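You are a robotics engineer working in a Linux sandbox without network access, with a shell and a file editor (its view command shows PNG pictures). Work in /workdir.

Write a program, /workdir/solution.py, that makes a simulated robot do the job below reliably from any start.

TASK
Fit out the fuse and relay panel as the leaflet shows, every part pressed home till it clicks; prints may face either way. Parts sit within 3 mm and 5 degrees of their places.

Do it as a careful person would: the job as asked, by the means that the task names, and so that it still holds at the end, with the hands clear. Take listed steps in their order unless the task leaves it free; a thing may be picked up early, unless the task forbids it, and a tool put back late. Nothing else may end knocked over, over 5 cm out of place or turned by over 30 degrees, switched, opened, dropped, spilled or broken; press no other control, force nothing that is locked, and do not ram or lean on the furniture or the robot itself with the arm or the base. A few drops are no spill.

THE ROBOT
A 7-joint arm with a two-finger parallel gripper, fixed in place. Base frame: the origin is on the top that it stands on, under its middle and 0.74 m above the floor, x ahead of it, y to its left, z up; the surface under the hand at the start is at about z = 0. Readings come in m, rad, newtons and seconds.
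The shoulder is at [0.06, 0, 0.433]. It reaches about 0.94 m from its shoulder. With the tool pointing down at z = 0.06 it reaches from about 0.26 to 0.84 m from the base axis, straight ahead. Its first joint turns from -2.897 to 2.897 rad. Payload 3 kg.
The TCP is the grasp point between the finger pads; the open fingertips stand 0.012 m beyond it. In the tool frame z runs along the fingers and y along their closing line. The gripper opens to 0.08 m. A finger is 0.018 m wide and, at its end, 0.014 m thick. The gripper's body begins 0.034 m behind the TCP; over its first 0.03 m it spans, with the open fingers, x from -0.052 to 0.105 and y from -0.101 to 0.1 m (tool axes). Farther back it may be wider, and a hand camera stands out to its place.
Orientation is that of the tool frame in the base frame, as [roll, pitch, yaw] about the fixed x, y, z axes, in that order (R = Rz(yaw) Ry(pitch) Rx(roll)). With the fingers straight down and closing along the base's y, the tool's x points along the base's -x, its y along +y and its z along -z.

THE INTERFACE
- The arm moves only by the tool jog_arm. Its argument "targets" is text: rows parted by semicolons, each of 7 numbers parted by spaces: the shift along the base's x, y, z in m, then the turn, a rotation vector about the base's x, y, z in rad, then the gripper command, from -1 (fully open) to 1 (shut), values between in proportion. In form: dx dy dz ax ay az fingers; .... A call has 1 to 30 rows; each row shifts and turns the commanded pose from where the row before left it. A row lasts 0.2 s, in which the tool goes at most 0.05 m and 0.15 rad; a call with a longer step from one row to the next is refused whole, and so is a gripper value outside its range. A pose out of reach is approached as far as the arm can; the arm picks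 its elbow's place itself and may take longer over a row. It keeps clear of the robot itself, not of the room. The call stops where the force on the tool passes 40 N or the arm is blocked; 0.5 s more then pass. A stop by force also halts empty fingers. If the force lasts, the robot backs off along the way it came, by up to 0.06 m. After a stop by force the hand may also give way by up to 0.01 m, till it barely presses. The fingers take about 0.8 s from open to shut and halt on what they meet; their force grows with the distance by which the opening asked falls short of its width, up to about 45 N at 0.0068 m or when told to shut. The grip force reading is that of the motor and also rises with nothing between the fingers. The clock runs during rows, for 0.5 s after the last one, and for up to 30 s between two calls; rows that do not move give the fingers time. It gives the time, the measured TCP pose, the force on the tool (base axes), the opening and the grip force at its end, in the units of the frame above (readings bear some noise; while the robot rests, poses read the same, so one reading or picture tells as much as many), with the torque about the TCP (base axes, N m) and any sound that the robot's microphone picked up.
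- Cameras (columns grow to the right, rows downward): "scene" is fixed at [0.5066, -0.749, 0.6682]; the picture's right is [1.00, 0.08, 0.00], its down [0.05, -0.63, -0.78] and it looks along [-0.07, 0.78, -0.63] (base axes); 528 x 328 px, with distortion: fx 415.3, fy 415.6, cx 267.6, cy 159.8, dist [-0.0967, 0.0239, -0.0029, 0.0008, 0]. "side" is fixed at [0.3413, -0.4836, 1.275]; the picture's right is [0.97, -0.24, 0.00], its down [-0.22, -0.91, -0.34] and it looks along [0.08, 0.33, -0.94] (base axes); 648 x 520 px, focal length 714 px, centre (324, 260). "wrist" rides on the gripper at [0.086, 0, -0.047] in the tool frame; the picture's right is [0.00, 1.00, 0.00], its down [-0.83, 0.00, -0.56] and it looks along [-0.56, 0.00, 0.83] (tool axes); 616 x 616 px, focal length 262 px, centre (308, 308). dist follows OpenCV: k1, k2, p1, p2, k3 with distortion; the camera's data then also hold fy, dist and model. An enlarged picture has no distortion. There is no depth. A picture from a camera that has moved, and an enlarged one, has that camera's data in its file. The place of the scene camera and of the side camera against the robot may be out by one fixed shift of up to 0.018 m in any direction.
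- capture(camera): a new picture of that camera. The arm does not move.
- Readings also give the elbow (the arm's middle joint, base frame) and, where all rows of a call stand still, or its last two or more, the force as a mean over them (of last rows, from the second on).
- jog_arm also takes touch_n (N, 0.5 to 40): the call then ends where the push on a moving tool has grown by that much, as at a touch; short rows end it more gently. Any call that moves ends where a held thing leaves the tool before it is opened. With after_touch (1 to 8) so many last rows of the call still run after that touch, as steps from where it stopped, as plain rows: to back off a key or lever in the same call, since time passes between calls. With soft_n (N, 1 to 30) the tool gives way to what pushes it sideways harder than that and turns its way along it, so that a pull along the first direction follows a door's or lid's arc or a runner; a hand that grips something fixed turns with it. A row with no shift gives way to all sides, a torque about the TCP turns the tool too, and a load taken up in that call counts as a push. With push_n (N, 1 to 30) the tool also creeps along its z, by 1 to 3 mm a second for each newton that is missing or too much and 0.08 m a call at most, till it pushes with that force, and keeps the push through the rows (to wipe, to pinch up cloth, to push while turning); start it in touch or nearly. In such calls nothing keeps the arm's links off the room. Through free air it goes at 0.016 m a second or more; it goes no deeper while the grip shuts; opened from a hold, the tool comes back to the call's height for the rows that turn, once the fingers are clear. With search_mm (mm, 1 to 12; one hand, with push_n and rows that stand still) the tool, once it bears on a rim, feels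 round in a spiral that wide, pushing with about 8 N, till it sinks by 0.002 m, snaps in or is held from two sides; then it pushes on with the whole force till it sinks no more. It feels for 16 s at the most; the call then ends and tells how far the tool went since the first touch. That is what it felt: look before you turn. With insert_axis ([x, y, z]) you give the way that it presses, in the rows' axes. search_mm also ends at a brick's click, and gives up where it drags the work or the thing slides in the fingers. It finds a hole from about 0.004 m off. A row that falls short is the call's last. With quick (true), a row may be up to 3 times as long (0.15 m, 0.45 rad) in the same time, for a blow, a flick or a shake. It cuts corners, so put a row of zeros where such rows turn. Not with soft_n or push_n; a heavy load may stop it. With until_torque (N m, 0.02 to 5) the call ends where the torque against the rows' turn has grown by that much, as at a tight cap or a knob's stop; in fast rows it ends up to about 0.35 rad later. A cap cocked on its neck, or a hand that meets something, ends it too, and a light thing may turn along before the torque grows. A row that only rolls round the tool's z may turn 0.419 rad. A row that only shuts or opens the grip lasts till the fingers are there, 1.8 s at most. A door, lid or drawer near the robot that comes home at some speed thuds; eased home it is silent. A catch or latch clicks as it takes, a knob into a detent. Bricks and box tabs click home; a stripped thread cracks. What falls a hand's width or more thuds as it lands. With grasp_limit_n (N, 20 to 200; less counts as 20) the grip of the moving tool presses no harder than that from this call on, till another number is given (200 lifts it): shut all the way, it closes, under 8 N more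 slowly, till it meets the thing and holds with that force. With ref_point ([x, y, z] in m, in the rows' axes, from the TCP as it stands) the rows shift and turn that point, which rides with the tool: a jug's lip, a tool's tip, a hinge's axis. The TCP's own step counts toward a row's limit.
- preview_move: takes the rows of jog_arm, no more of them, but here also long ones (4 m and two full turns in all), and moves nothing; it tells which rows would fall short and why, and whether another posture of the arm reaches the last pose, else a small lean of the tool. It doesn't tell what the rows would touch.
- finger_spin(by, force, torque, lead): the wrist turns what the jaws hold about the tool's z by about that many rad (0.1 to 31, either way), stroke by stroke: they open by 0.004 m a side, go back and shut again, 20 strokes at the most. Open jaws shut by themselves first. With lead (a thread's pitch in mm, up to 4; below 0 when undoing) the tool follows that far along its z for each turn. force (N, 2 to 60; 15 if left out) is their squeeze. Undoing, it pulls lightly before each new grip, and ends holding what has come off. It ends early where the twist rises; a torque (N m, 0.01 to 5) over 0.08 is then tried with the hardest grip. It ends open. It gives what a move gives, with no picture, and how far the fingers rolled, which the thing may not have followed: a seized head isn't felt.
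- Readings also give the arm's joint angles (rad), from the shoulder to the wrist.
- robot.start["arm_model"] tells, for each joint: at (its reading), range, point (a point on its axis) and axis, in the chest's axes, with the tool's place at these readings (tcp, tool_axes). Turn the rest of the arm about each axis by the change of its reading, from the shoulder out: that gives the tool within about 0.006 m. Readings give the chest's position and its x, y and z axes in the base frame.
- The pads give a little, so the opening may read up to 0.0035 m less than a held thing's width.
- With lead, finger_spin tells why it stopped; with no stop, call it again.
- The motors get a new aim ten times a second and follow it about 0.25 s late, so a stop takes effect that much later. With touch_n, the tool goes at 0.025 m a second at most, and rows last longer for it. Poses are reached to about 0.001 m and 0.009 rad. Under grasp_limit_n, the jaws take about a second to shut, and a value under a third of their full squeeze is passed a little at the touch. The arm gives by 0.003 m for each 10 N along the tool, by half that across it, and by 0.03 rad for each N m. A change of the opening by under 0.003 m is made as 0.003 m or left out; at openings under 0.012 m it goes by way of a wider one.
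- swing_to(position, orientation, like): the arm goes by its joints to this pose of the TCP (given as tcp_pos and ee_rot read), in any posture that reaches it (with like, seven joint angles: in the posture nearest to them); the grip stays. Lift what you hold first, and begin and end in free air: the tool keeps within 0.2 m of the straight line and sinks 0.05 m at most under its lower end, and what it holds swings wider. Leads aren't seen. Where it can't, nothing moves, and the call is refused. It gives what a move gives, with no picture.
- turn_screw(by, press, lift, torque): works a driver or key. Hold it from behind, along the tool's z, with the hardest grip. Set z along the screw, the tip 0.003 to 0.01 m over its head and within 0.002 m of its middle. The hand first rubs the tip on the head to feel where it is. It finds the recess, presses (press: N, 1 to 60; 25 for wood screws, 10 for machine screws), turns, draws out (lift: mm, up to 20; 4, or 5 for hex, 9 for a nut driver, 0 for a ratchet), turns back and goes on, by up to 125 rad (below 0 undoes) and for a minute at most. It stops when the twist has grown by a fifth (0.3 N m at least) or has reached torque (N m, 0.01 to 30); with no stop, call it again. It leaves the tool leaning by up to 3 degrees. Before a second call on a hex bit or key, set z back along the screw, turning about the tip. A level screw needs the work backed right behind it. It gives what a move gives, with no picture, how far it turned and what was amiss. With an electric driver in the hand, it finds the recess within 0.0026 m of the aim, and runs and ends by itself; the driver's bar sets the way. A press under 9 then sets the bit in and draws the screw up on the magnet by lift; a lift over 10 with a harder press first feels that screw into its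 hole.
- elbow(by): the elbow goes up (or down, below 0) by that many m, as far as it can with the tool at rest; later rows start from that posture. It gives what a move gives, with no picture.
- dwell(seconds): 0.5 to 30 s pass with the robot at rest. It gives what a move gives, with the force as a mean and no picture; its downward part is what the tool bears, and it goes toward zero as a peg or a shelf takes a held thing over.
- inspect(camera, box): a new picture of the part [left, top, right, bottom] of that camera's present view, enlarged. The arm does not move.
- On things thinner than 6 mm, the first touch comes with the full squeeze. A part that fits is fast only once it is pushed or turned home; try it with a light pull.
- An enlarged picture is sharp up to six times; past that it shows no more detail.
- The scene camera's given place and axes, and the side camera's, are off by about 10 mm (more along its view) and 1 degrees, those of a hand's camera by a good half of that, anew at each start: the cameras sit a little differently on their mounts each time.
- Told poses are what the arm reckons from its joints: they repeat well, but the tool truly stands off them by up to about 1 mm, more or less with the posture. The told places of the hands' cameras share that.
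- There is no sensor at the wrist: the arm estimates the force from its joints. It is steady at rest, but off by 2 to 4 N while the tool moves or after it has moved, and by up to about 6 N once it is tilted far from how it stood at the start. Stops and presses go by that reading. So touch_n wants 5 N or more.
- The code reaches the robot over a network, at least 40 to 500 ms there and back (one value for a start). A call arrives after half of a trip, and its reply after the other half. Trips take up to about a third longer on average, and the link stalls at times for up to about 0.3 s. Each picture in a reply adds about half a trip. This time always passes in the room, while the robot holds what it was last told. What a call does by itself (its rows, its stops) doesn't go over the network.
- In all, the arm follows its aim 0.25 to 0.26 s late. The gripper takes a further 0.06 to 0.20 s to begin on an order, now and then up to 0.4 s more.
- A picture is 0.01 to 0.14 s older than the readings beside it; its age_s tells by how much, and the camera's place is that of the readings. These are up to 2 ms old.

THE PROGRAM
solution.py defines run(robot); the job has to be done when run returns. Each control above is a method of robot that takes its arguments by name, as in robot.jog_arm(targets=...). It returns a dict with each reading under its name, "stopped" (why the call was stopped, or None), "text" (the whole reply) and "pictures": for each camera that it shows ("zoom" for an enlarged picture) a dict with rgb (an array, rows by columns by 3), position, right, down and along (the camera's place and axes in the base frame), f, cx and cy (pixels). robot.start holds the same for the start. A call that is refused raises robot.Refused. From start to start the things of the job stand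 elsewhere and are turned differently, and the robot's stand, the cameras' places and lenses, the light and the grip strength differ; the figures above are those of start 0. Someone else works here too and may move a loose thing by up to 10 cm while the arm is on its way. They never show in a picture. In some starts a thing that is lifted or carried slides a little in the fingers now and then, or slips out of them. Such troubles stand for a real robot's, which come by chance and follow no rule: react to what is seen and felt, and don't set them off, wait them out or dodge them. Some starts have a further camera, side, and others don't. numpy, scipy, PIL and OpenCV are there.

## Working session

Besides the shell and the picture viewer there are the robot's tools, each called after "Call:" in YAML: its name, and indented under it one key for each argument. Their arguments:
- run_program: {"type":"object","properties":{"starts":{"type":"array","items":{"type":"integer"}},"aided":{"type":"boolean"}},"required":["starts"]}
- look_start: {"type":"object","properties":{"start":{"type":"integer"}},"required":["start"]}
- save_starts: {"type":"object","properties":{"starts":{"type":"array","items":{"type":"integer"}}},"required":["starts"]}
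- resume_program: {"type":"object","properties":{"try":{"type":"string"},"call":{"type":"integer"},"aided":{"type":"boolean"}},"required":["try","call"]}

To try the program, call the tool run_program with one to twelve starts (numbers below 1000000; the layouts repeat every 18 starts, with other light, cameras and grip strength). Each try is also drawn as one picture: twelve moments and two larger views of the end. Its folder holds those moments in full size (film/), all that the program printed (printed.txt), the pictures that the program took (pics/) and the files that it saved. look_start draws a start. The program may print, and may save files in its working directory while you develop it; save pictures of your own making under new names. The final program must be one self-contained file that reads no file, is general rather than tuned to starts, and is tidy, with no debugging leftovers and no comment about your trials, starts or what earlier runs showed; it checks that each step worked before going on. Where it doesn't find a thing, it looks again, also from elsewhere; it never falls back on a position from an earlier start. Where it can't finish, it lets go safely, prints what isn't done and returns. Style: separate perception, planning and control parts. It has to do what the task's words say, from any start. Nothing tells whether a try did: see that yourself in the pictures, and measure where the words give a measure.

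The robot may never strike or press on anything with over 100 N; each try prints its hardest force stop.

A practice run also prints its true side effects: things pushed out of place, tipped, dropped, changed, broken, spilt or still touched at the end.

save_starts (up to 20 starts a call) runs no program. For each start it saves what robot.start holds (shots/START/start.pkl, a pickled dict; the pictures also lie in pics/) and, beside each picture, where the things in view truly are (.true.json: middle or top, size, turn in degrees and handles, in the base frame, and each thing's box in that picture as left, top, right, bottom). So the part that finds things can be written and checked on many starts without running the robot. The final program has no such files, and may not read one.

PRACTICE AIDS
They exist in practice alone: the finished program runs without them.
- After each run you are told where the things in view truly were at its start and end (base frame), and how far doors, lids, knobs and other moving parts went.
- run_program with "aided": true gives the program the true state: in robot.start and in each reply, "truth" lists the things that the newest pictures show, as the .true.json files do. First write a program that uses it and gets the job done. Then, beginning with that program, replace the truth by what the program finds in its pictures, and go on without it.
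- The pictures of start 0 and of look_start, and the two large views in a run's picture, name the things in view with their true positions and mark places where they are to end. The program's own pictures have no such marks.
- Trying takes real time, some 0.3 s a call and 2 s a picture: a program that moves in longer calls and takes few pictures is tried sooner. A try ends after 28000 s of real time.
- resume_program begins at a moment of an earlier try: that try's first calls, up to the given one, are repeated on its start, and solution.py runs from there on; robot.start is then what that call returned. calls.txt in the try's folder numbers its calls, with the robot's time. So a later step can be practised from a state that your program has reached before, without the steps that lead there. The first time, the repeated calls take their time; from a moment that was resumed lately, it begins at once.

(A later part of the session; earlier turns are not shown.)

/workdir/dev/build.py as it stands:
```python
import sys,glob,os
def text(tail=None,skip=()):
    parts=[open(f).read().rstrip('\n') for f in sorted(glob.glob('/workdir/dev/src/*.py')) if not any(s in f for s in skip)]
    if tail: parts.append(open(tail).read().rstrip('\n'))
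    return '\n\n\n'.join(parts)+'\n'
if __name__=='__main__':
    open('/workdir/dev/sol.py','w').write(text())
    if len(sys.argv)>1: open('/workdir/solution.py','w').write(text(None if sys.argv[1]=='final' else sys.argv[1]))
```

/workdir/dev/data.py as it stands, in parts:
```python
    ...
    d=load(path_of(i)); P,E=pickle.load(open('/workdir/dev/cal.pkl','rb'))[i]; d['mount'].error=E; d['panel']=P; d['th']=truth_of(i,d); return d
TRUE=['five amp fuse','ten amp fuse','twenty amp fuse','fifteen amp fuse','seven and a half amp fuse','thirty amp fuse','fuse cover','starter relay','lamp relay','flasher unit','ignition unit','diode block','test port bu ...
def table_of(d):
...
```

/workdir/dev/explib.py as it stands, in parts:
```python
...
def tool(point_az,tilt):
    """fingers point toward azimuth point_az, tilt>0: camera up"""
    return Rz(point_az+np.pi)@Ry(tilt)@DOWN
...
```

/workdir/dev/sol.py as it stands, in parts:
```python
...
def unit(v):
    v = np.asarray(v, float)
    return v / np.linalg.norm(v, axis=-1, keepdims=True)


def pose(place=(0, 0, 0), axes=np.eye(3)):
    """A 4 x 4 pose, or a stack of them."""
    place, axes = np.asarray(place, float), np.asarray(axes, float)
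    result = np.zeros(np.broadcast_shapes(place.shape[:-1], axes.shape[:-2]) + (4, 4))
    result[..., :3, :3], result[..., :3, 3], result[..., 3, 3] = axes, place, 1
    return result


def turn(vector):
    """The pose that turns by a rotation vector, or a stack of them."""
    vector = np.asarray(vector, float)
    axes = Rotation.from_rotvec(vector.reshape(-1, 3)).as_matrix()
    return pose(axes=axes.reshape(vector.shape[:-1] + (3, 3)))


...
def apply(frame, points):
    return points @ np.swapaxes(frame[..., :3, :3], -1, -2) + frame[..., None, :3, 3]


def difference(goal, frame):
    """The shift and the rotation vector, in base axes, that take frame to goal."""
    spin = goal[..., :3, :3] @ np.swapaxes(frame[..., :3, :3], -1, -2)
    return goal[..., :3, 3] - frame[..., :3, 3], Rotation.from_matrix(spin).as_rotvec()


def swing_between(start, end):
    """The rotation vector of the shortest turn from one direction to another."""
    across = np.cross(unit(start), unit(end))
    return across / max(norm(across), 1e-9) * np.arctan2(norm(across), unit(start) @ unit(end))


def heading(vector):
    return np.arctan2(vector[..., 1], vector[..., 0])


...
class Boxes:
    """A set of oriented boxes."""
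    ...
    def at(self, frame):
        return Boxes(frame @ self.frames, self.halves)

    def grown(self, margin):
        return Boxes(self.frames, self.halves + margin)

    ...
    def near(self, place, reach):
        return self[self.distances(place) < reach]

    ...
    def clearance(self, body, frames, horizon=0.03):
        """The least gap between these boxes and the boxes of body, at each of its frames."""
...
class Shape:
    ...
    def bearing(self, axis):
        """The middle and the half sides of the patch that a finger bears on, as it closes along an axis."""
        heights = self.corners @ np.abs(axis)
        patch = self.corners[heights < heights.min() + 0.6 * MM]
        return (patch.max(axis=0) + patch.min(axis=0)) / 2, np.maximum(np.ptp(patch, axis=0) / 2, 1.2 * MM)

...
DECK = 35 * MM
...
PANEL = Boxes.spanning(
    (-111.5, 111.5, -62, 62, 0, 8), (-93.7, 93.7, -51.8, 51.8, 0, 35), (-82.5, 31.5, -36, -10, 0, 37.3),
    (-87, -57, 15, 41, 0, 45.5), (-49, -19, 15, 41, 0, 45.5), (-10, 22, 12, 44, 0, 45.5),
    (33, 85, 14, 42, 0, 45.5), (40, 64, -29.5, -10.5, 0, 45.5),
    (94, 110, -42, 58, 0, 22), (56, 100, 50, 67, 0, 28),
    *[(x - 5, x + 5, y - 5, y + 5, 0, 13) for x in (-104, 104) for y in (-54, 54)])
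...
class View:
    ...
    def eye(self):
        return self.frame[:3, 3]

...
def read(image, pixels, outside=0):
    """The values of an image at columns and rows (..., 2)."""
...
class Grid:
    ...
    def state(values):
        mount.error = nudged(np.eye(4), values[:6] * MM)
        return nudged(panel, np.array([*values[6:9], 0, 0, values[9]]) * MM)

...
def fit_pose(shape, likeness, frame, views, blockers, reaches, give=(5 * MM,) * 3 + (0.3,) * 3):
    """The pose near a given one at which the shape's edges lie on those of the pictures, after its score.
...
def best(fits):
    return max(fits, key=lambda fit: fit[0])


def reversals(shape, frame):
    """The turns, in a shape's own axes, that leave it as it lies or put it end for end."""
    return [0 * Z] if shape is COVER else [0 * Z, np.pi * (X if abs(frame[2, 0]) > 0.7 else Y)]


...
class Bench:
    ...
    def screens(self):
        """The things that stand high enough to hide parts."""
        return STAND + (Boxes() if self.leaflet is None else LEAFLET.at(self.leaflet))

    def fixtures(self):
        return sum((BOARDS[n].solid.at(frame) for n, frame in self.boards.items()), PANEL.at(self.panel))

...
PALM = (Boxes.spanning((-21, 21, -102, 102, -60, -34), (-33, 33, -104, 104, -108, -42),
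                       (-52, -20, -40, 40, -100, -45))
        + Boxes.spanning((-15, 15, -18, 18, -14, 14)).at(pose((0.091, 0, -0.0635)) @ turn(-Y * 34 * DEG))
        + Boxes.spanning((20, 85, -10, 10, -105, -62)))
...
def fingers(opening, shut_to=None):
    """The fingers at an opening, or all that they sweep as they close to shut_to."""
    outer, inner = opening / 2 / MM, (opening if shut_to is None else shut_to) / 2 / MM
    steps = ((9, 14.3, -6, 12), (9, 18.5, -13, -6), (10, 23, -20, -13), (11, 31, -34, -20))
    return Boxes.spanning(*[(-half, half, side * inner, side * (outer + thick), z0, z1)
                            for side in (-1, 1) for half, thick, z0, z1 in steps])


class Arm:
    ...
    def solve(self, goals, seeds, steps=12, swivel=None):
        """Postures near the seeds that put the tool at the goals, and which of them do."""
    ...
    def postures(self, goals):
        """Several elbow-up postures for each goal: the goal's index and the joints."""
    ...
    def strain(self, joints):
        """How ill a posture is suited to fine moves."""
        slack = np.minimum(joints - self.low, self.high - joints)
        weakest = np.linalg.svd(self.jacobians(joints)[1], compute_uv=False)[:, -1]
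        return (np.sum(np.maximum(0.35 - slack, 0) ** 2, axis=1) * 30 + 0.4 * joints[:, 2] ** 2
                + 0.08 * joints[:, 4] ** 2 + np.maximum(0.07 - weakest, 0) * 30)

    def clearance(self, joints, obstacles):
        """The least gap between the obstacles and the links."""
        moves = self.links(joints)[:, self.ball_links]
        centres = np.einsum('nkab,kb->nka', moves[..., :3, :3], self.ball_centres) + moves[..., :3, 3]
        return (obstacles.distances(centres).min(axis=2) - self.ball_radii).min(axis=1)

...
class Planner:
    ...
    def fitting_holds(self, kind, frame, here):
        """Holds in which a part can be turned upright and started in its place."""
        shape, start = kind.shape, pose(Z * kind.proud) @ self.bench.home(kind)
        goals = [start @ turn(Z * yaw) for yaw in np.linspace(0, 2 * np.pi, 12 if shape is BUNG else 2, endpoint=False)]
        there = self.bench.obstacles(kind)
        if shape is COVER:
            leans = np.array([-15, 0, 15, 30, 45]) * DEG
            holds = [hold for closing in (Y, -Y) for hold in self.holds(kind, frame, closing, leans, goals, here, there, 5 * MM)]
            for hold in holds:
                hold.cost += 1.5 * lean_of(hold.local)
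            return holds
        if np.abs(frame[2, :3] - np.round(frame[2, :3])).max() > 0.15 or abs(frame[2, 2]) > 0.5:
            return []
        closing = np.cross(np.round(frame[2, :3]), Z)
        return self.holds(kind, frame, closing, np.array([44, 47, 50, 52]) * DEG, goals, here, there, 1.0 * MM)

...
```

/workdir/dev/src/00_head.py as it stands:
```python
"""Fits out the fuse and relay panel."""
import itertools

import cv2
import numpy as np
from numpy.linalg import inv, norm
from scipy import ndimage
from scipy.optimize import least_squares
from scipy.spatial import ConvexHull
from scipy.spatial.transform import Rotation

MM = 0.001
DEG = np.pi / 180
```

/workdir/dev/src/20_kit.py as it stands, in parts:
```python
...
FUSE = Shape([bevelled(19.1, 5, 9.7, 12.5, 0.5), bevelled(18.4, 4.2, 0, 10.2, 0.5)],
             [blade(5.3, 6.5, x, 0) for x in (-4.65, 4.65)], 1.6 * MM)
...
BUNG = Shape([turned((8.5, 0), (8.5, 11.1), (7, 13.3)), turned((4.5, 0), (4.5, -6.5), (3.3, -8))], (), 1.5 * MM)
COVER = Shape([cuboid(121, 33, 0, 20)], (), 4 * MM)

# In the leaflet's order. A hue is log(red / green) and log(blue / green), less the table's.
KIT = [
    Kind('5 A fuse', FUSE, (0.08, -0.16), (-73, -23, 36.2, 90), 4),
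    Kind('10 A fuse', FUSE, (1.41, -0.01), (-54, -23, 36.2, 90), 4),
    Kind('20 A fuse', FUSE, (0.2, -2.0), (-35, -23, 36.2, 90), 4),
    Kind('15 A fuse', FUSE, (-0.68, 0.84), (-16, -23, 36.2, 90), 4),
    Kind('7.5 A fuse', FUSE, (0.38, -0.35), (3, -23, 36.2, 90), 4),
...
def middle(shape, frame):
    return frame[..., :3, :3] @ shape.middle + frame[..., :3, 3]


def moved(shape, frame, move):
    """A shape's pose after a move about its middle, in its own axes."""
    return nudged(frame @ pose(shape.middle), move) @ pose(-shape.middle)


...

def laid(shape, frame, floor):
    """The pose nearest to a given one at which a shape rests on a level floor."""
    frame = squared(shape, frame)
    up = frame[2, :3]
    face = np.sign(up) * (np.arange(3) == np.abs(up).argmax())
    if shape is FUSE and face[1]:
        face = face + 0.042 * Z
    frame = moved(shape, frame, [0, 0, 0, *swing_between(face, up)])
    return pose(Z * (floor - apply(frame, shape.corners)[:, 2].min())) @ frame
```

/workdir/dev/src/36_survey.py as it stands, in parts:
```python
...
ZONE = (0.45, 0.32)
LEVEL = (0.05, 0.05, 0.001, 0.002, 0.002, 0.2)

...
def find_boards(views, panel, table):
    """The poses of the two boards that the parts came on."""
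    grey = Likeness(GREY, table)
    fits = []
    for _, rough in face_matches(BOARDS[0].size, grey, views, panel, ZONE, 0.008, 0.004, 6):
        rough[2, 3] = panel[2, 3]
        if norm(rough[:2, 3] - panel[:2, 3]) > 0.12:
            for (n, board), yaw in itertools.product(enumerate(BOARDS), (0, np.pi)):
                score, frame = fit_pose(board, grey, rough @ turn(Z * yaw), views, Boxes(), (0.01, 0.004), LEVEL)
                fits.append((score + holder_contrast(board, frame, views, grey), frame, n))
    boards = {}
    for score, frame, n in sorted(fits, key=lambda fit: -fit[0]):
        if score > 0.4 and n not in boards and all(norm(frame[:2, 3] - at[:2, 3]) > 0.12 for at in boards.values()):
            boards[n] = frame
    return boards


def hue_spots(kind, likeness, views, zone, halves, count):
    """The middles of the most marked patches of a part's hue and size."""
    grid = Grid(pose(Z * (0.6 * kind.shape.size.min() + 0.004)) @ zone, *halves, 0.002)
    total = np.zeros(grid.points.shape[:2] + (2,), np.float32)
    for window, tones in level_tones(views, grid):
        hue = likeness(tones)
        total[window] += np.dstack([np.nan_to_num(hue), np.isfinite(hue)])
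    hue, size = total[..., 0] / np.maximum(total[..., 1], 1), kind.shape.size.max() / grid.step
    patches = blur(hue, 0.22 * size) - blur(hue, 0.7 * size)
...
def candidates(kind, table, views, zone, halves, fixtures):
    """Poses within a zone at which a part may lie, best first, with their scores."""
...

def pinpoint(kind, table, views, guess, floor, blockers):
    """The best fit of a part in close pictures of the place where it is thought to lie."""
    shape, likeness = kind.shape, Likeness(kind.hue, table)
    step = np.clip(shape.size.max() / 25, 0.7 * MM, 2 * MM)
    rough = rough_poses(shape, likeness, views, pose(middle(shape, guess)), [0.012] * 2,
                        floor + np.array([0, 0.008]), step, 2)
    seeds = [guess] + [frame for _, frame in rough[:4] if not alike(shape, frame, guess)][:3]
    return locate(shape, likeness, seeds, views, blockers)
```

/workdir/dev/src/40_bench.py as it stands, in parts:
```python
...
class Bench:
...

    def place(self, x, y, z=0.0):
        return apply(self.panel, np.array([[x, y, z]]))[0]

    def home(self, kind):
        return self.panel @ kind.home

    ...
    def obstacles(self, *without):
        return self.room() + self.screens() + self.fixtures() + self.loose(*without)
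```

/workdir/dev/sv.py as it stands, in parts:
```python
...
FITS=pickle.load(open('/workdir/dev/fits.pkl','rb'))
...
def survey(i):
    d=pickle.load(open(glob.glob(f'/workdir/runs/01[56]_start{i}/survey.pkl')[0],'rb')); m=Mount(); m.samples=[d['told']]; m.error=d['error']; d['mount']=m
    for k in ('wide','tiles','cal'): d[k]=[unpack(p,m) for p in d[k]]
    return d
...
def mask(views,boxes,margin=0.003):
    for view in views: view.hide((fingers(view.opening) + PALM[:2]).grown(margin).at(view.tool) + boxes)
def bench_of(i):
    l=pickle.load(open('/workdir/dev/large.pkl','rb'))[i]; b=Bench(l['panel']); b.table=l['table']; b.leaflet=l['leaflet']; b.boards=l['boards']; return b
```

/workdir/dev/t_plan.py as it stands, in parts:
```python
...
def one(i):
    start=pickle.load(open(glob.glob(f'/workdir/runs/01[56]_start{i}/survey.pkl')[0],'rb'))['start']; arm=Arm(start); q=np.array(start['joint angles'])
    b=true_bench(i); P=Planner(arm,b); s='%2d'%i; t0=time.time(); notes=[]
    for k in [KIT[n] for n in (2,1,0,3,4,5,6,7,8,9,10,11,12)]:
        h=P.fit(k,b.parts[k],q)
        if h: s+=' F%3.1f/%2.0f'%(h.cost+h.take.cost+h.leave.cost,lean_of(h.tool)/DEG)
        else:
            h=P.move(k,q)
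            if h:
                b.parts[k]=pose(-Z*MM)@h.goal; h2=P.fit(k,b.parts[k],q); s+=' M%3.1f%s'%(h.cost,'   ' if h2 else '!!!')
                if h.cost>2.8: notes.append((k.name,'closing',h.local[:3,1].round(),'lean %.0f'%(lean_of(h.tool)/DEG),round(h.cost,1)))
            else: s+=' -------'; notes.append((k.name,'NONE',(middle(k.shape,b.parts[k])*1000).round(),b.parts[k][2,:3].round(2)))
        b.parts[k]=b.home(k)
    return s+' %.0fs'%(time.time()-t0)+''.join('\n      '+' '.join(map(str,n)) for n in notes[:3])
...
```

```bash
cd /workdir; python3 - <<'E'
p='dev/src/20_kit.py'; s=open(p).read()
l=s.split('\n'); i=[n for n,x in enumerate(l) if "'5 A fuse'" in x][0]
l[i],l[i+2]=l[i+2],l[i]
s='\n'.join(l).replace("# In the leaflet's order. A hue","# In the order of the leaflet's steps, the fuses of each step from the middle of the row outward,\n# which leaves the leaning hand room. A hue")
open(p,'w').write(s)
p='dev/data.py'; s=open(p).read()
s=s.replace("TRUE=['five amp fuse','ten amp fuse','twenty amp fuse'","TRUE=['twenty amp fuse','ten amp fuse','five amp fuse'")
open(p,'w').write(s)
p='dev/t_plan.py'; s=open(p).read()
s=s.replace("[KIT[n] for n in (2,1,0,3,4,5,6,7,8,9,10,11,12)]","KIT")
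open(p,'w').write(s)
E
cat > dev/src/60_holds.py <<'E'
# ======================================================================================
# Planning: how to take a part and where to put it
# ======================================================================================

PAD_STEP = 0.75 * MM
PAD = np.array([(x + 0.5, 0, z + 0.5) for x in range(-12, 12) for z in range(-8, 16)]) * PAD_STEP
TIP_HEIGHTS = np.array([0.8, 1.6, 3, 4.5, 6, 9, 13, 19, 27]) * MM
MARGIN = 0.6 * MM
LET_GO = 4 * MM
HOVER = 0.11


def lean_of(tool):
    return np.arctan2(norm(tool[:2, 2]), -tool[2, 2])


def hand_at_work(opening, shut_to=None):
    return PALM.grown(np.array([[3], [3], [0.8], [3], [3]]) * MM) + fingers(opening, shut_to)


def grasps(shape, frame, closing, lean, step, heights):
    """Tool poses in a part's frame that close along one of its axes, and the cost of each.

    The tool comes from above, with its tips at the heights over the part's underside,
    and leans so that its camera rises.
    """
    down = unit(-frame[2, :3] * (1 - np.abs(closing)))
    ahead = np.cross(closing, down)
    axes = np.transpose([ahead * np.cos(lean) - down * np.sin(lean), closing, down * np.cos(lean) + ahead * np.sin(lean)])
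    corners = shape.corners - shape.middle
    reach, bottom = min((corners @ ahead).max(), 25 * MM) + 15 * MM, (corners @ down).max()
    depths = bottom - heights[heights < np.ptp(corners @ down)] - 9 * MM * abs(np.sin(lean)) - 12 * MM * np.cos(lean)
    places = (np.arange(-reach, reach, step)[:, None, None] * ahead + depths[:, None] * down).reshape(-1, 3) + shape.middle
    if closing[2]:
        places[:, 2] = (shape.corners[:, 2].min() + shape.corners[:, 2].max()) / 2
    pads = places[:, None] + PAD @ axes.T
    centre, halves = shape.bearing(closing)
    bears = np.all((np.abs(pads - centre) < halves) | (closing != 0), axis=2)
    area = bears.sum(axis=1) * PAD_STEP ** 2
    lever = np.abs(np.sum((pads - shape.middle) @ ahead * bears, axis=1)) / np.maximum(bears.sum(axis=1), 1)
    enough = area >= (0.55 * 4 * halves[0] * halves[1] if closing[2] else 8 * MM ** 2)
    costs = 12 * MM / np.sqrt(area + 1e-9) + 25 * lever
    return pose(places[enough], axes), costs[enough]


class Hold:
    """A grasp on a part: the tool's pose in the part's frame and where it takes it, and the part's goal."""

    def __init__(self, local, tool, width, opening, goal, cost):
        self.local, self.tool, self.width, self.opening, self.goal, self.cost = local, tool, width, opening, goal, cost
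        self.take = self.leave = self.rest = None


class Approach:
    """A straight way to a pose of the tool, from a posture in free air."""

    def __init__(self, tool, hover, joints, cost):
        self.tool, self.hover, self.joints, self.cost = tool, hover, joints, cost


def approaches(arm, tools, hand, obstacles, joints_now, upright=False):
    """The best approach to each of the tool poses, or None: from above or else along the tool."""
    found = [None] * len(tools)
    index, joints = arm.postures(tools)
    for extra, backs in ((0, Z + 0 * tools[:, :3, 2]), (0.5, -tools[:, :3, 2]))[:1 if upright else 2]:
        way = pose(backs[:, None] * np.array([0, 0.1, 0.25, 0.45, 0.7, 1])[:, None] * HOVER) @ tools[:, None]
        gaps = obstacles.clearance(hand, way.reshape(-1, 4, 4)).reshape(len(tools), -1)
        free = ((gaps.min(axis=1) > 0) & (gaps[:, -1] > 0.008))[index]
        if not free.any():
            continue
        lows = joints[free]
        highs, reached = arm.solve(way[index[free], -1], lows)
        reached &= np.minimum(arm.clearance(lows, obstacles), arm.clearance(highs, obstacles)) > 0.008
        costs = (extra + 0.5 * np.maximum(arm.strain(lows), arm.strain(highs))
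                 + 0.1 * norm(highs - joints_now, axis=1) + 0.5 * np.maximum(np.abs(highs - lows).max(axis=1) - 0.5, 0))
        for n, high, cost in zip(index[free][reached], highs[reached], costs[reached]):
            if found[n] is None or cost < found[n].cost:
                found[n] = Approach(tools[n], way[n, -1], high, cost)
    return found


def lies_well(shape, frame):
    """Whether a part rests on a face from which it can be fitted."""
    up = frame[2, :3]
    return up[2] > 0.9 if shape is COVER else abs(up[1]) > 0.9 if shape is FUSE else abs(up[2]) < 0.1


def releases(shape, frame, closing, floor):
    """Poses at which a part may be let go, each with the pose in which it then lies well.

    One that stands on end is also let go past its tipping point.
    """
    rests_ = [laid(shape, frame @ turn(closing * quarter * np.pi / 2), floor) for quarter in (0, 1, -1)]
    found = [(rest, rest) for rest in rests_ if lies_well(shape, rest)]
    upright = rests_[0]
    for axis in [] if lies_well(shape, upright) else np.concatenate([np.eye(3), -np.eye(3)]):
        fallen = laid(shape, upright @ turn(axis * np.pi / 2), floor)
        if lies_well(shape, fallen):
            tipping = np.arctan2(*(np.abs(one[2, :3]) @ shape.size for one in (fallen, upright)))
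            for angle in tipping + np.array([5, 25]) * DEG:
                found.append((lowered(shape, upright @ turn(axis * angle), floor), fallen))
    return found


class Planner:
    """Finds holds that the hand and the arm have room for, both where a part lies and at its goal."""

    def __init__(self, arm, bench, joints):
        self.arm, self.bench, self.joints = arm, bench, joints

    def holds(self, kind, frame, as_if, closing, leans, heights, step, goals, here, there):
        """The best hold for each lean and goal; as_if is the pose that the part takes as the fingers close."""
        shape, found = kind.shape, []
        width = np.ptp(apply(frame, shape.corners) @ as_if[:3, :3] @ closing)
        here = here.near(frame[:3, 3], 0.2)
        for lean in np.array(leans) * DEG:
            local, costs = grasps(shape, as_if, closing, lean, step, heights)
            if not len(local):
                continue
            wide, narrow = (here.clearance(hand_at_work(width + play, width), as_if @ local, 0.005) >= MARGIN
                            for play in (7 * MM, 4 * MM))
            costs = np.where(narrow & (shape.solid.clearance(PALM, local) > 3 * MM), costs + 0.4 * ~wide, np.inf)
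            for goal in goals:
                if np.isfinite(costs.min()) and lean_of(goal @ local[0]) < 56 * DEG:
                    room = there.near(goal[:3, 3], 0.2).clearance(hand_at_work(width + LET_GO, width), goal @ local, 0.005)
                    total = np.where(room < MARGIN, np.inf, costs)
                    n = total.argmin()
                    if np.isfinite(total[n]):
                        opening = width + (7 * MM if wide[n] else 4 * MM)
                        found.append(Hold(local[n], as_if @ local[n], width, opening, goal, total[n]))
        return found

    def reachable(self, holds, here):
        """Those of the holds that the arm can take, cheapest first."""
        for opening in {hold.opening for hold in holds}:
            some = [hold for hold in holds if hold.opening == opening]
            tools = np.array([hold.tool for hold in some])
            for hold, take in zip(some, approaches(self.arm, tools, hand_at_work(opening), here, self.joints)):
                hold.take = take
        return sorted((hold for hold in holds if hold.take), key=lambda hold: hold.cost + hold.take.cost)

    def fitting_holds(self, kind, frame, here):
        """Holds in which a part can be turned upright and started in its place."""
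        shape, start, up = kind.shape, pose(Z * kind.proud) @ self.bench.home(kind), frame[2, :3]
        goals = [start @ turn(Z * yaw) for yaw in np.linspace(0, 2 * np.pi, 12 if shape is BUNG else 2, endpoint=False)]
        there = self.bench.obstacles(kind)
        if up[2] > 0.9:
            holds = [hold for closing in (Y, -Y) for hold in self.holds(
                kind, frame, frame, closing, (-15, 0, 15, 30, 45), TIP_HEIGHTS[1:], 5 * MM, goals, here, there)]
            for hold in holds:
                hold.cost += 1.5 * lean_of(hold.local @ turn(0 * Z))
            return holds
        if not lies_well(shape, frame) or np.abs(up - np.round(up)).max() > 0.07:
            return []
        closing = np.cross(np.round(up), Z)
        return self.holds(kind, frame, frame, closing, (44, 47, 50, 52), TIP_HEIGHTS[:1], 0.5 * MM, goals, here, there)

    def fit(self, kind):
        """The best hold that takes a part to its place; or None."""
        here = self.bench.obstacles(kind)
        holds = self.reachable(self.fitting_holds(kind, self.bench.parts[kind], here), here)
        for hold in holds[:16]:
            hold.leave, = approaches(self.arm, (hold.goal @ hold.local)[None], hand_at_work(hold.width), here,
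                                     hold.take.joints, upright=True)
        return min((hold for hold in holds if hold.leave), default=None,
                   key=lambda hold: hold.cost + hold.take.cost + hold.leave.cost)

    def moving_holds(self, kind, frame, here, skews):
        """Holds in which a part can be laid on a bare table; the fingers may turn it a little as they close."""
        shape, table = kind.shape, self.bench.room()[:1]
        found = []
        for axis, skew in itertools.product(np.eye(3), skews):
            along = frame[:3, :3] @ axis
            if abs(along[2]) > 0.75 or np.ptp(shape.corners @ axis) > 0.07:
                continue
            slopes = {np.clip(np.arcsin(along[2]), -limit, limit).round(2) for limit in (25 * DEG, 10 * DEG, 0)}
            for slope, side in itertools.product(slopes, (1, -1)):
                wanted = turn(Z * (heading(along) + skew * DEG))[:3, :3] @ [np.cos(slope), 0, np.sin(slope)]
                twist = swing_between(axis, wanted @ frame[:3, :3])
                as_if = moved(shape, frame, [0, 0, 0, *twist])
                pairs = releases(shape, as_if, axis, self.bench.panel[2, 3] + MM)
                for hold in self.holds(kind, frame, as_if, side * axis, (-30, -15, 0, 15, 30, 42, 52), TIP_HEIGHTS, 2.5 * MM,
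                                       [goal for goal, _ in pairs], here, table):
                    hold.rest = next(rest for goal, rest in pairs if goal is hold.goal)
                    hold.cost += (1.5 * axis[2] + 4 * norm(twist) + 0.7 * lean_of(hold.tool)
                                  + 0.7 * lean_of(hold.goal @ hold.local) + (hold.rest is not hold.goal))
                    found.append(hold)
        return found

    def move(self, kind):
        """The best hold that takes a part to a free spot from which it can be fitted; or None."""
        frame, here = self.bench.parts[kind], self.bench.obstacles(kind)
        for skews in ((0,), (-15, 15), (-30, 30)):
            for hold in self.reachable(self.moving_holds(kind, frame, here, skews), here)[:6]:
                if self.choose_spot(kind, hold, here):
                    return hold
        return None

    def choose_spot(self, kind, hold, here):
        """Puts the goal of a hold where there is room to set the part down and to take it again."""
        shape, bench = kind.shape, self.bench
        goal, rest = (pose(-middle(shape, frame) * [1, 1, 0]) @ frame for frame in (hold.goal, hold.rest))
        rest = pose(-Z * MM) @ rest
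        again = Planner(self.arm, bench.cleared(), self.joints).fitting_holds(kind, rest, bench.room()[:1])
        if not again:
            return False
        again = min(again, key=lambda other: other.cost)
        places = np.array([bench.place(x, y) * [1, 1, 0] for x in np.arange(-0.3, 0.31, 0.05) for y in np.arange(-0.28, -0.1, 0.04)])
        spots = (pose(places)[:, None] @ turn(Z * np.arange(8)[:, None] * np.pi / 4)).reshape(-1, 4, 4)
        things = here[1:]
        hands = [(hand_at_work(hold.opening), spots @ goal @ hold.local), (hand_at_work(again.opening), spots @ again.tool)]
        room = np.min([things.clearance(shape.solid, spots @ rest) - 0.015] + [things.clearance(*hand) for hand in hands], axis=0)
        wrists = hands[1][1][:, :3, 3] - 0.2 * hands[1][1][:, :3, 2]
        costs = (8 * np.abs(norm(wrists[:, :2] - self.arm.shoulder[:2], axis=1) - 0.42)
                 + norm(spots[:, :2, 3] - hold.tool[:2, 3], axis=1)
                 + 0.3 * norm(difference(hands[0][1], hold.tool)[1], axis=1)
                 + 0.5 * norm(unit(hands[1][1][:, :2, 2] + 1e-9) - unit(spots[:, :2, 3]), axis=1))
        order = [n for n in np.argsort(costs) if room[n] > 0.01][:40]
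        if not order:
            return False
        downs, ups = (approaches(self.arm, tools[order], hand, here, hold.take.joints, upright=True) for hand, tools in hands)
        options = [(costs[n] + down.cost + up.cost, n, down) for n, down, up in zip(order, downs, ups) if down and up]
        if options:
            _, n, hold.leave = min(options)
            hold.goal, hold.rest = spots[n] @ goal, spots[n] @ rest
        return bool(options)
E
python3 - <<'E'
p='/workdir/dev/src/60_holds.py'; s=open(p).read()
s=s.replace("1.5 * lean_of(hold.local @ turn(0 * Z))","1.5 * lean_of(hold.local)")
open(p,'w').write(s)
p='/workdir/dev/src/20_kit.py'; s=open(p).read()
s=s.replace('''    frame = moved(shape, frame, [0, 0, 0, *swing_between(face, up)])
    return pose(Z * (floor - apply(frame, shape.corners)[:, 2].min())) @ frame''','''    return lowered(shape, moved(shape, frame, [0, 0, 0, *swing_between(face, up)]), floor)''')
s=s.replace('''def laid(''','''def underside(shape, frame):
    return apply(frame, shape.corners)[:, 2].min()


def lowered(shape, frame, floor):
    return pose(Z * (floor - underside(shape, frame))) @ frame


def laid(''')
open(p,'w').write(s)
p='/workdir/dev/src/40_bench.py'; s=open(p).read()
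s=s.replace('''    def place(self''','''    def cleared(self):
        """The same bench without the loose parts."""
        bench = copy.copy(self)
        bench.parts = {kind: self.parts[kind] for kind in self.fitted}
        return bench

    def place(self''')
open(p,'w').write(s)
p='/workdir/dev/src/00_head.py'; s=open(p).read()
s=s.replace('import itertools','import copy\nimport itertools')
open(p,'w').write(s)
p='/workdir/dev/t_plan.py'; s=open(p).read()
s=s.replace("P=Planner(arm,b)","P=Planner(arm,b,q)").replace("P.fit(k,b.parts[k],q)","P.fit(k)").replace("P.move(k,q)","P.move(k)").replace("b.parts[k]=pose(-Z*MM)@h.goal","b.parts[k]=h.rest").replace("b.parts[k]=b.home(k)","b.parts[k]=b.home(k); b.fitted.append(k)").replace("h.cost>2.8","h.cost>4.5")
open(p,'w').write(s)
E
python3 dev/build.py; cd dev; OMP_NUM_THREADS=1 python3 t_plan.py | cut -c1-150
```

```text
 0 M1.7    F4.6/47 M3.8    M4.0    M1.7    F4.6/52 F1.5/ 0 M1.2    M0.9    M0.9    M0.9    F2.9/44 F2.8/52 7s
 1 ------- F4.6/44 M1.7    F3.8/52 M3.9    F3.8/52 F1.2/ 0 M0.9    M3.3    M0.7    M0.7    M4.2    M1.9    8s
      20 A fuse NONE [126. 296.  10.] [0.   1.   0.04]
 2 ------- M2.2    M1.7    F4.2/52 F4.4/44 F4.9/44 F2.0/10 M1.1    M1.1    M1.3    M1.0    M2.6    M2.0    8s
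      20 A fuse NONE [534. 239.   3.] [0.   1.   0.04]
 3 M1.7    M6.2    M1.7    M3.9    M2.8    M1.7    F0.9/ 0 M0.8    M0.7    M1.4    F1.8/47 F2.8/44 M3.4    7s
      10 A fuse closing [-0. -0. -1.] lean 0 6.2
 4 M1.7    M1.7    F3.8/47 ------- M2.6    M1.7    M3.1    M1.5    M1.2    M3.6    M0.8    M0.9    M2.9    9s
      15 A fuse NONE [882. 105.   2.] [0.   1.   0.04]
 5 M2.6    M1.7    M1.7    M3.9    M2.9    ------- F1.7/30 M2.3    M1.0    F1.4/44 M0.7    M2.1    M1.8    8s
      30 A fuse NONE [156. 121.   2.] [0.   1.   0.04]
 6 M1.7    M3.9    F4.3/47 M3.6    M5.0    F3.7/52 ------- F1.7/44 M1.6    F1.3/52 M1.1    F2.8/44 F2.6/52 10s
      7.5 A fuse closing [-1. -0. -0.] lean 10 5.0
      fuse cover NONE [578.   4.  14.] [0.03 0.11 0.99]
 7 ------- F4.8/52 M4.4    F3.5/52 M3.4    M1.7    M3.8    M1.2    M0.7    M3.0    M0.7    M6.0    M5.1    11s
      20 A fuse NONE [150. 225.   3.] [0.   1.   0.04]
      diode block closing [0. 0. 1.] lean 42 6.0
      test port bung closing [0. 0. 1.] lean 30 5.1
 8 M1.7    M1.7    M3.9    M1.7    M2.6    M1.7    F1.3/15 M1.1    M2.6    M1.3    M4.0    M2.0    M3.3    8s
 9 M1.7    M1.7    F4.1/44 F3.4/52 M2.6    M4.7    F1.6/15 M1.4    M3.4    M1.0    M0.8    M1.5    M1.8    9s
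      30 A fuse closing [-1. -0. -0.] lean 15 4.7
10 M3.8    F4.3/44 M5.0    M1.7    F3.5/52 M4.7    F0.9/ 0 M0.8    M1.8    M1.8    M1.0    M1.3    M2.1    7s
      5 A fuse closing [0. 0. 1.] lean 0 5.0
      30 A fuse closing [0. 0. 1.] lean 30 4.7
11 M3.9    M1.7    M1.7    M2.2    M1.7    M1.7    F1.0/ 7 M2.1    F3.8/44 M3.5    F1.8/44 F2.8/44 M1.8    6s
12 M1.7    F5.0/44 M1.7    M1.7    M1.7    M4.1    F2.2/45 M0.7    M0.9    M0.7    M0.7    M3.7    M1.8    8s
13 F4.2/47 M1.7    F4.8/47 M2.6    F5.7/44 M2.6    F2.5/15 M4.1    M0.8    M0.7    M0.8    M2.0    M1.8    8s
14 M1.7    M5.2    M1.7    M3.9    M1.7    M1.7    F1.7/15 M1.2    M1.2    M0.7    F1.9/52 M0.9    F2.7/52 7s
      10 A fuse closing [1. 0. 0.] lean 52 5.2
15 F3.6/47 ------- M4.1    M1.7    F4.5/52 M1.7    F1.4/ 0 M1.0    M0.7    M1.3    M1.3    F2.7/52 M1.8    8s
      10 A fuse NONE [788. 368.   2.] [-0.    1.    0.04]
16 M1.7    M1.7    M2.6    M1.9    M4.8    M1.9    F1.0/ 0 M3.6    M1.9    M2.7    M0.9    M0.9    M1.8    9s
      7.5 A fuse closing [0. 0. 1.] lean 0 4.8
17 M1.7    M3.9    M1.7    M3.3    M1.7    ------- F1.3/15 M1.1    M0.7    F1.3/52 F1.8/50 M1.3    M1.8    8s
      30 A fuse NONE [-22. 258.   2.] [-0.    1.    0.04]
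```

```bash
cd /workdir; python3 - <<'E'
p='dev/src/36_survey.py'; s=open(p).read()
a=s.index('    fits = []\n    for score, frame in rough[:8'); b=s.index('def pinpoint')
s=s[:a]+'''    fits = []
    for score, frame in rough[:8 if likeness.vivid else 16]:
        fit, frame = best(fit_pose(shape, likeness, moved(shape, frame, [0, 0, 0, *spin]), views, fixtures.grown(-MM),
                                   (6 * MM, 3 * MM)) for spin in reversals(shape, frame))
        fits.append((fit * score, frame))
    return sorted(fits, key=lambda fit: -fit[0])


def assign(options):
    """For each kind one of its scored poses, or none: the likeliest choice in which no two overlap."""
    beam = [(1.0, {})]
    for kind, fits in sorted(options.items(), key=lambda item: -item[0].shape.size.prod()):
        frames, grown = np.array([frame for _, frame in fits]).reshape(-1, 4, 4), []
        for total, chosen in beam:
            taken = sum((other.shape.body.at(frame) for other, (_, frame) in chosen.items()), Boxes())
            free = np.flatnonzero(taken.clearance(kind.shape.body, frames) > -2.5 * MM)
            grown += [(total * fits[n][0], {**chosen, kind: fits[n]}) for n in free[:3]] + [(total * FAINT, chosen)]
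        beam = sorted(grown, key=lambda state: -state[0])[:40]
    return beam[0][1]


'''+s[b:]
s=s.replace("LEVEL = (","FAINT = 0.04\nLEVEL = (")
open(p,'w').write(s)
E
python3 dev/build.py; cat > dev/t_assign.py <<'E'
from sv import *
import multiprocessing as mp
cv2.setNumThreads(1)
def one(i):
    d=survey(i); b=bench_of(i); tiles=d['tiles']; t=time.time()
    mask(tiles,b.screens().grown(0.003)+PANEL.at(b.panel).grown(-0.002))
    opt={k:candidates(k,b.table,tiles,b.panel,ZONE,b.fixtures()) for k in KIT}
    A=assign(opt); s=''
    weak=[k for k in KIT if k not in A or A[k][0]<0.3]
    if weak:
        mask(tiles,b.screens().grown(0.003))
        for k in weak:
            for z in (0,DECK): opt[k]=sorted(opt[k]+candidates(k,b.table,tiles,b.panel@pose(Z*z),(0.125,0.075),b.fixtures()),key=lambda f:-f[0])
        A=assign(opt)
    for k in KIT:
        if k not in A: s+=' %s none*'%k.name[:4]; continue
        e=norm(middle(k.shape,A[k][1])-middle(k.shape,FITS[i,k.name]['G']))/MM
        s+=' %.2f%s'%(A[k][0],'w' if k in weak else ' ')+('*%s %.0f*'%(k.name,e) if e>6 else '')
    return '%2d %.0fs'%(i,time.time()-t)+s,{k.name:A[k] for k in A}
if __name__=='__main__':
    R={}
    with mp.Pool(2) as p:
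        for i,(s,a) in zip(range(18),p.imap(one,range(18))): print(s,flush=True); R[i]=a
    pickle.dump(R,open('/workdir/dev/assigned.pkl','wb'))
E
cd dev; OMP_NUM_THREADS=1 python3 t_assign.py
```

```text
 0 21s 1.03  0.79  0.52  0.45w 0.70  1.23  0.18w 0.52  0.50  0.53  0.62  0.75  0.57 
 1 18s 0.73  0.97  0.79  0.62  0.83  0.76  0.33  0.63  0.40  0.36  0.67  0.63  0.60 
 2 20s 0.30  0.86  0.62  0.73  0.61  0.53  0.18w 0.65  0.38  0.45  0.34  0.56  0.57 
 3 21s 0.53  0.62w 0.58  0.61  0.92 *7.5 A fuse 7* 0.51  0.22w 0.52  0.34  0.33w*flasher unit 381* 0.43  0.77  0.60 
 4 21s 0.66  1.20  0.70  0.61  0.89  0.70  0.20w 0.68  0.45  0.28w 0.57  0.78  0.67 
 5 21s 1.01  0.85  0.51  0.65  0.27w*7.5 A fuse 142* 0.63  0.23w 0.52  0.49  0.39  0.62  0.82  0.50 
 6 20s 1.10  1.21  0.81  0.56  0.63  0.67  0.24w 0.64  0.41  0.31  0.79  0.89  0.59 
 7 20s 0.84  1.08  0.75  0.36  0.72  1.05  0.21w 0.44  0.42  0.34  0.47  0.52  0.39 
 8 22s 0.52  0.54  0.48  0.32  0.51  0.47  0.29w 0.59  0.34w*lamp relay 192* 0.22w*flasher unit 323* 0.39  0.49  0.26w
 9 21s 0.92  1.04  0.83  0.63  0.98  0.45w*30 A fuse 94* 0.26w 0.64  0.49  0.30  0.76  0.64  0.68 
10 20s 0.95  1.13  0.39  0.54  0.55  0.39w 0.31  0.38  0.55  0.38  0.45  0.71  0.63 
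11 20s 0.89  0.94  0.87  0.86  0.79  1.05  0.21w 0.45  0.44  0.39  0.50  0.64  0.52 
12 18s 0.93  0.89  0.48  0.52  1.05  0.71  0.32  0.63  0.46  0.37  0.58  1.02  0.68 
13 18s 0.60  1.04  0.52  0.56  0.74  0.75  0.32  0.51  0.42  0.40  0.62  0.59  0.53 
14 18s 0.96  1.15  1.15  0.57  1.00  1.05  0.31  0.75  0.40  0.38  0.96  1.03  0.84 
15 21s 0.53  1.31  0.74  0.97  0.99  0.82  0.20w 0.44  0.51  0.36  0.61  0.60  0.55 
16 17s 0.53  0.55  0.44  0.63  0.48  1.16  0.34 *fuse cover 6* 0.62  0.47  0.38  0.58  0.52  0.65 
17 19s 0.83  0.64  0.86  0.34  0.38  0.55  0.23w 0.52  0.43  0.35  0.67  0.59  0.58 
```

```bash
cd /workdir/dev; cat > /tmp/dbg.py <<'E'
import sys; sys.path.insert(0,'/workdir/dev')
from sv import *
for i,nm in ((5,'7.5'),(9,'30 A'),(3,'7.5'),(3,'flash'),(8,'flash'),(8,'lamp'),(0,'15 A')):
    d=survey(i); b=bench_of(i); tiles=d['tiles']; k=[k for k in KIT if k.name.startswith(nm)][0]
    def show(tag,C): print(i,nm,tag,[(round(float(s),2),int(norm(middle(k.shape,f)-middle(k.shape,FITS[i,k.name]['G']))/MM),(middle(k.shape,inv(b.panel)@f)/MM).round().astype(int).tolist()) for s,f in C[:3]])
    mask(tiles,b.screens().grown(0.003)+PANEL.at(b.panel).grown(-0.002))
    show('masked',candidates(k,b.table,tiles,b.panel,ZONE,b.fixtures()))
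    mask(tiles,b.screens().grown(0.003))
    for z in (0,DECK): show(z,candidates(k,b.table,tiles,b.panel@pose(Z*z),(0.125,0.075),b.fixtures()))
E
OMP_NUM_THREADS=1 python3 /tmp/dbg.py
```

```text
5 7.5 masked [(0.27, 0, [-108, -73, 7]), (0.19, 249, [139, -48, 16]), (0.18, 257, [147, -38, 16])]
5 7.5 0 [(0.24, 197, [39, 59, 4]), (0.18, 202, [48, 56, 11]), (0.17, 203, [48, 57, 13])]
5 7.5 0.035 [(0.27, 141, [-72, 57, 50]), (0.26, 203, [43, 57, 48]), (0.16, 166, [-7, 55, 41])]
9 30 A masked [(0.3, 94, [48, 73, 11]), (0.28, 2, [-47, 71, 5]), (0.26, 93, [46, 83, 11])]
9 30 A 0 [(0.35, 94, [48, 73, 11]), (0.32, 8, [-47, 71, 15]), (0.26, 93, [46, 83, 11])]
9 30 A 0.035 [(0.45, 94, [40, 73, 45]), (0.31, 94, [37, 75, 50]), (0.31, 33, [-43, 69, 40])]
3 7.5 masked [(0.92, 6, [-13, 132, 10]), (0.76, 0, [-13, 133, 4]), (0.27, 244, [-199, -27, 11])]
3 7.5 0 [(0.26, 75, [7, 60, 5]), (0.21, 78, [15, 60, 14]), (0.19, 79, [19, 61, 14])]
3 7.5 0.035 [(0.29, 98, [38, 57, 41]), (0.27, 100, [35, 58, 50]), (0.21, 89, [14, 61, 49])]
3 flash masked [(0.25, 3, [372, -60, 14]), (0.23, 2, [372, -60, 13]), (0.13, 2, [374, -59, 13])]
3 flash 0 []
3 flash 0.035 [(0.33, 380, [6, 35, 56]), (0.27, 341, [46, 33, 59]), (0.27, 380, [6, 35, 57])]
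8 flash masked [(0.14, 8, [286, -20, 9]), (0.14, 3, [283, -17, 19]), (0.13, 3, [286, -19, 15])]
8 flash 0 []
8 flash 0.035 [(0.23, 286, [5, 34, 59]), (0.22, 322, [-33, 32, 58]), (0.21, 283, [6, 31, 52])]
8 lamp masked [(0.2, 1, [138, -104, 14]), (0.2, 2, [137, -103, 13]), (0.19, 463, [-308, 24, 3])]
8 lamp 0 []
8 lamp 0.035 [(0.34, 192, [5, 32, 52]), (0.27, 196, [3, 34, 57]), (0.26, 221, [-31, 35, 56])]
0 15 A masked [(0.22, 188, [237, 84, 2]), (0.22, 188, [244, 78, 15]), (0.22, 186, [240, 80, 10])]
0 15 A 0 [(0.45, 0, [105, -51, 11]), (0.22, 2, [105, -50, 8]), (0.14, 16, [106, -35, 6])]
0 15 A 0.035 [(0.12, 32, [101, -35, 39]), (0.07, 40, [97, -23, 40]), (0.06, 36, [97, -59, 44])]
```

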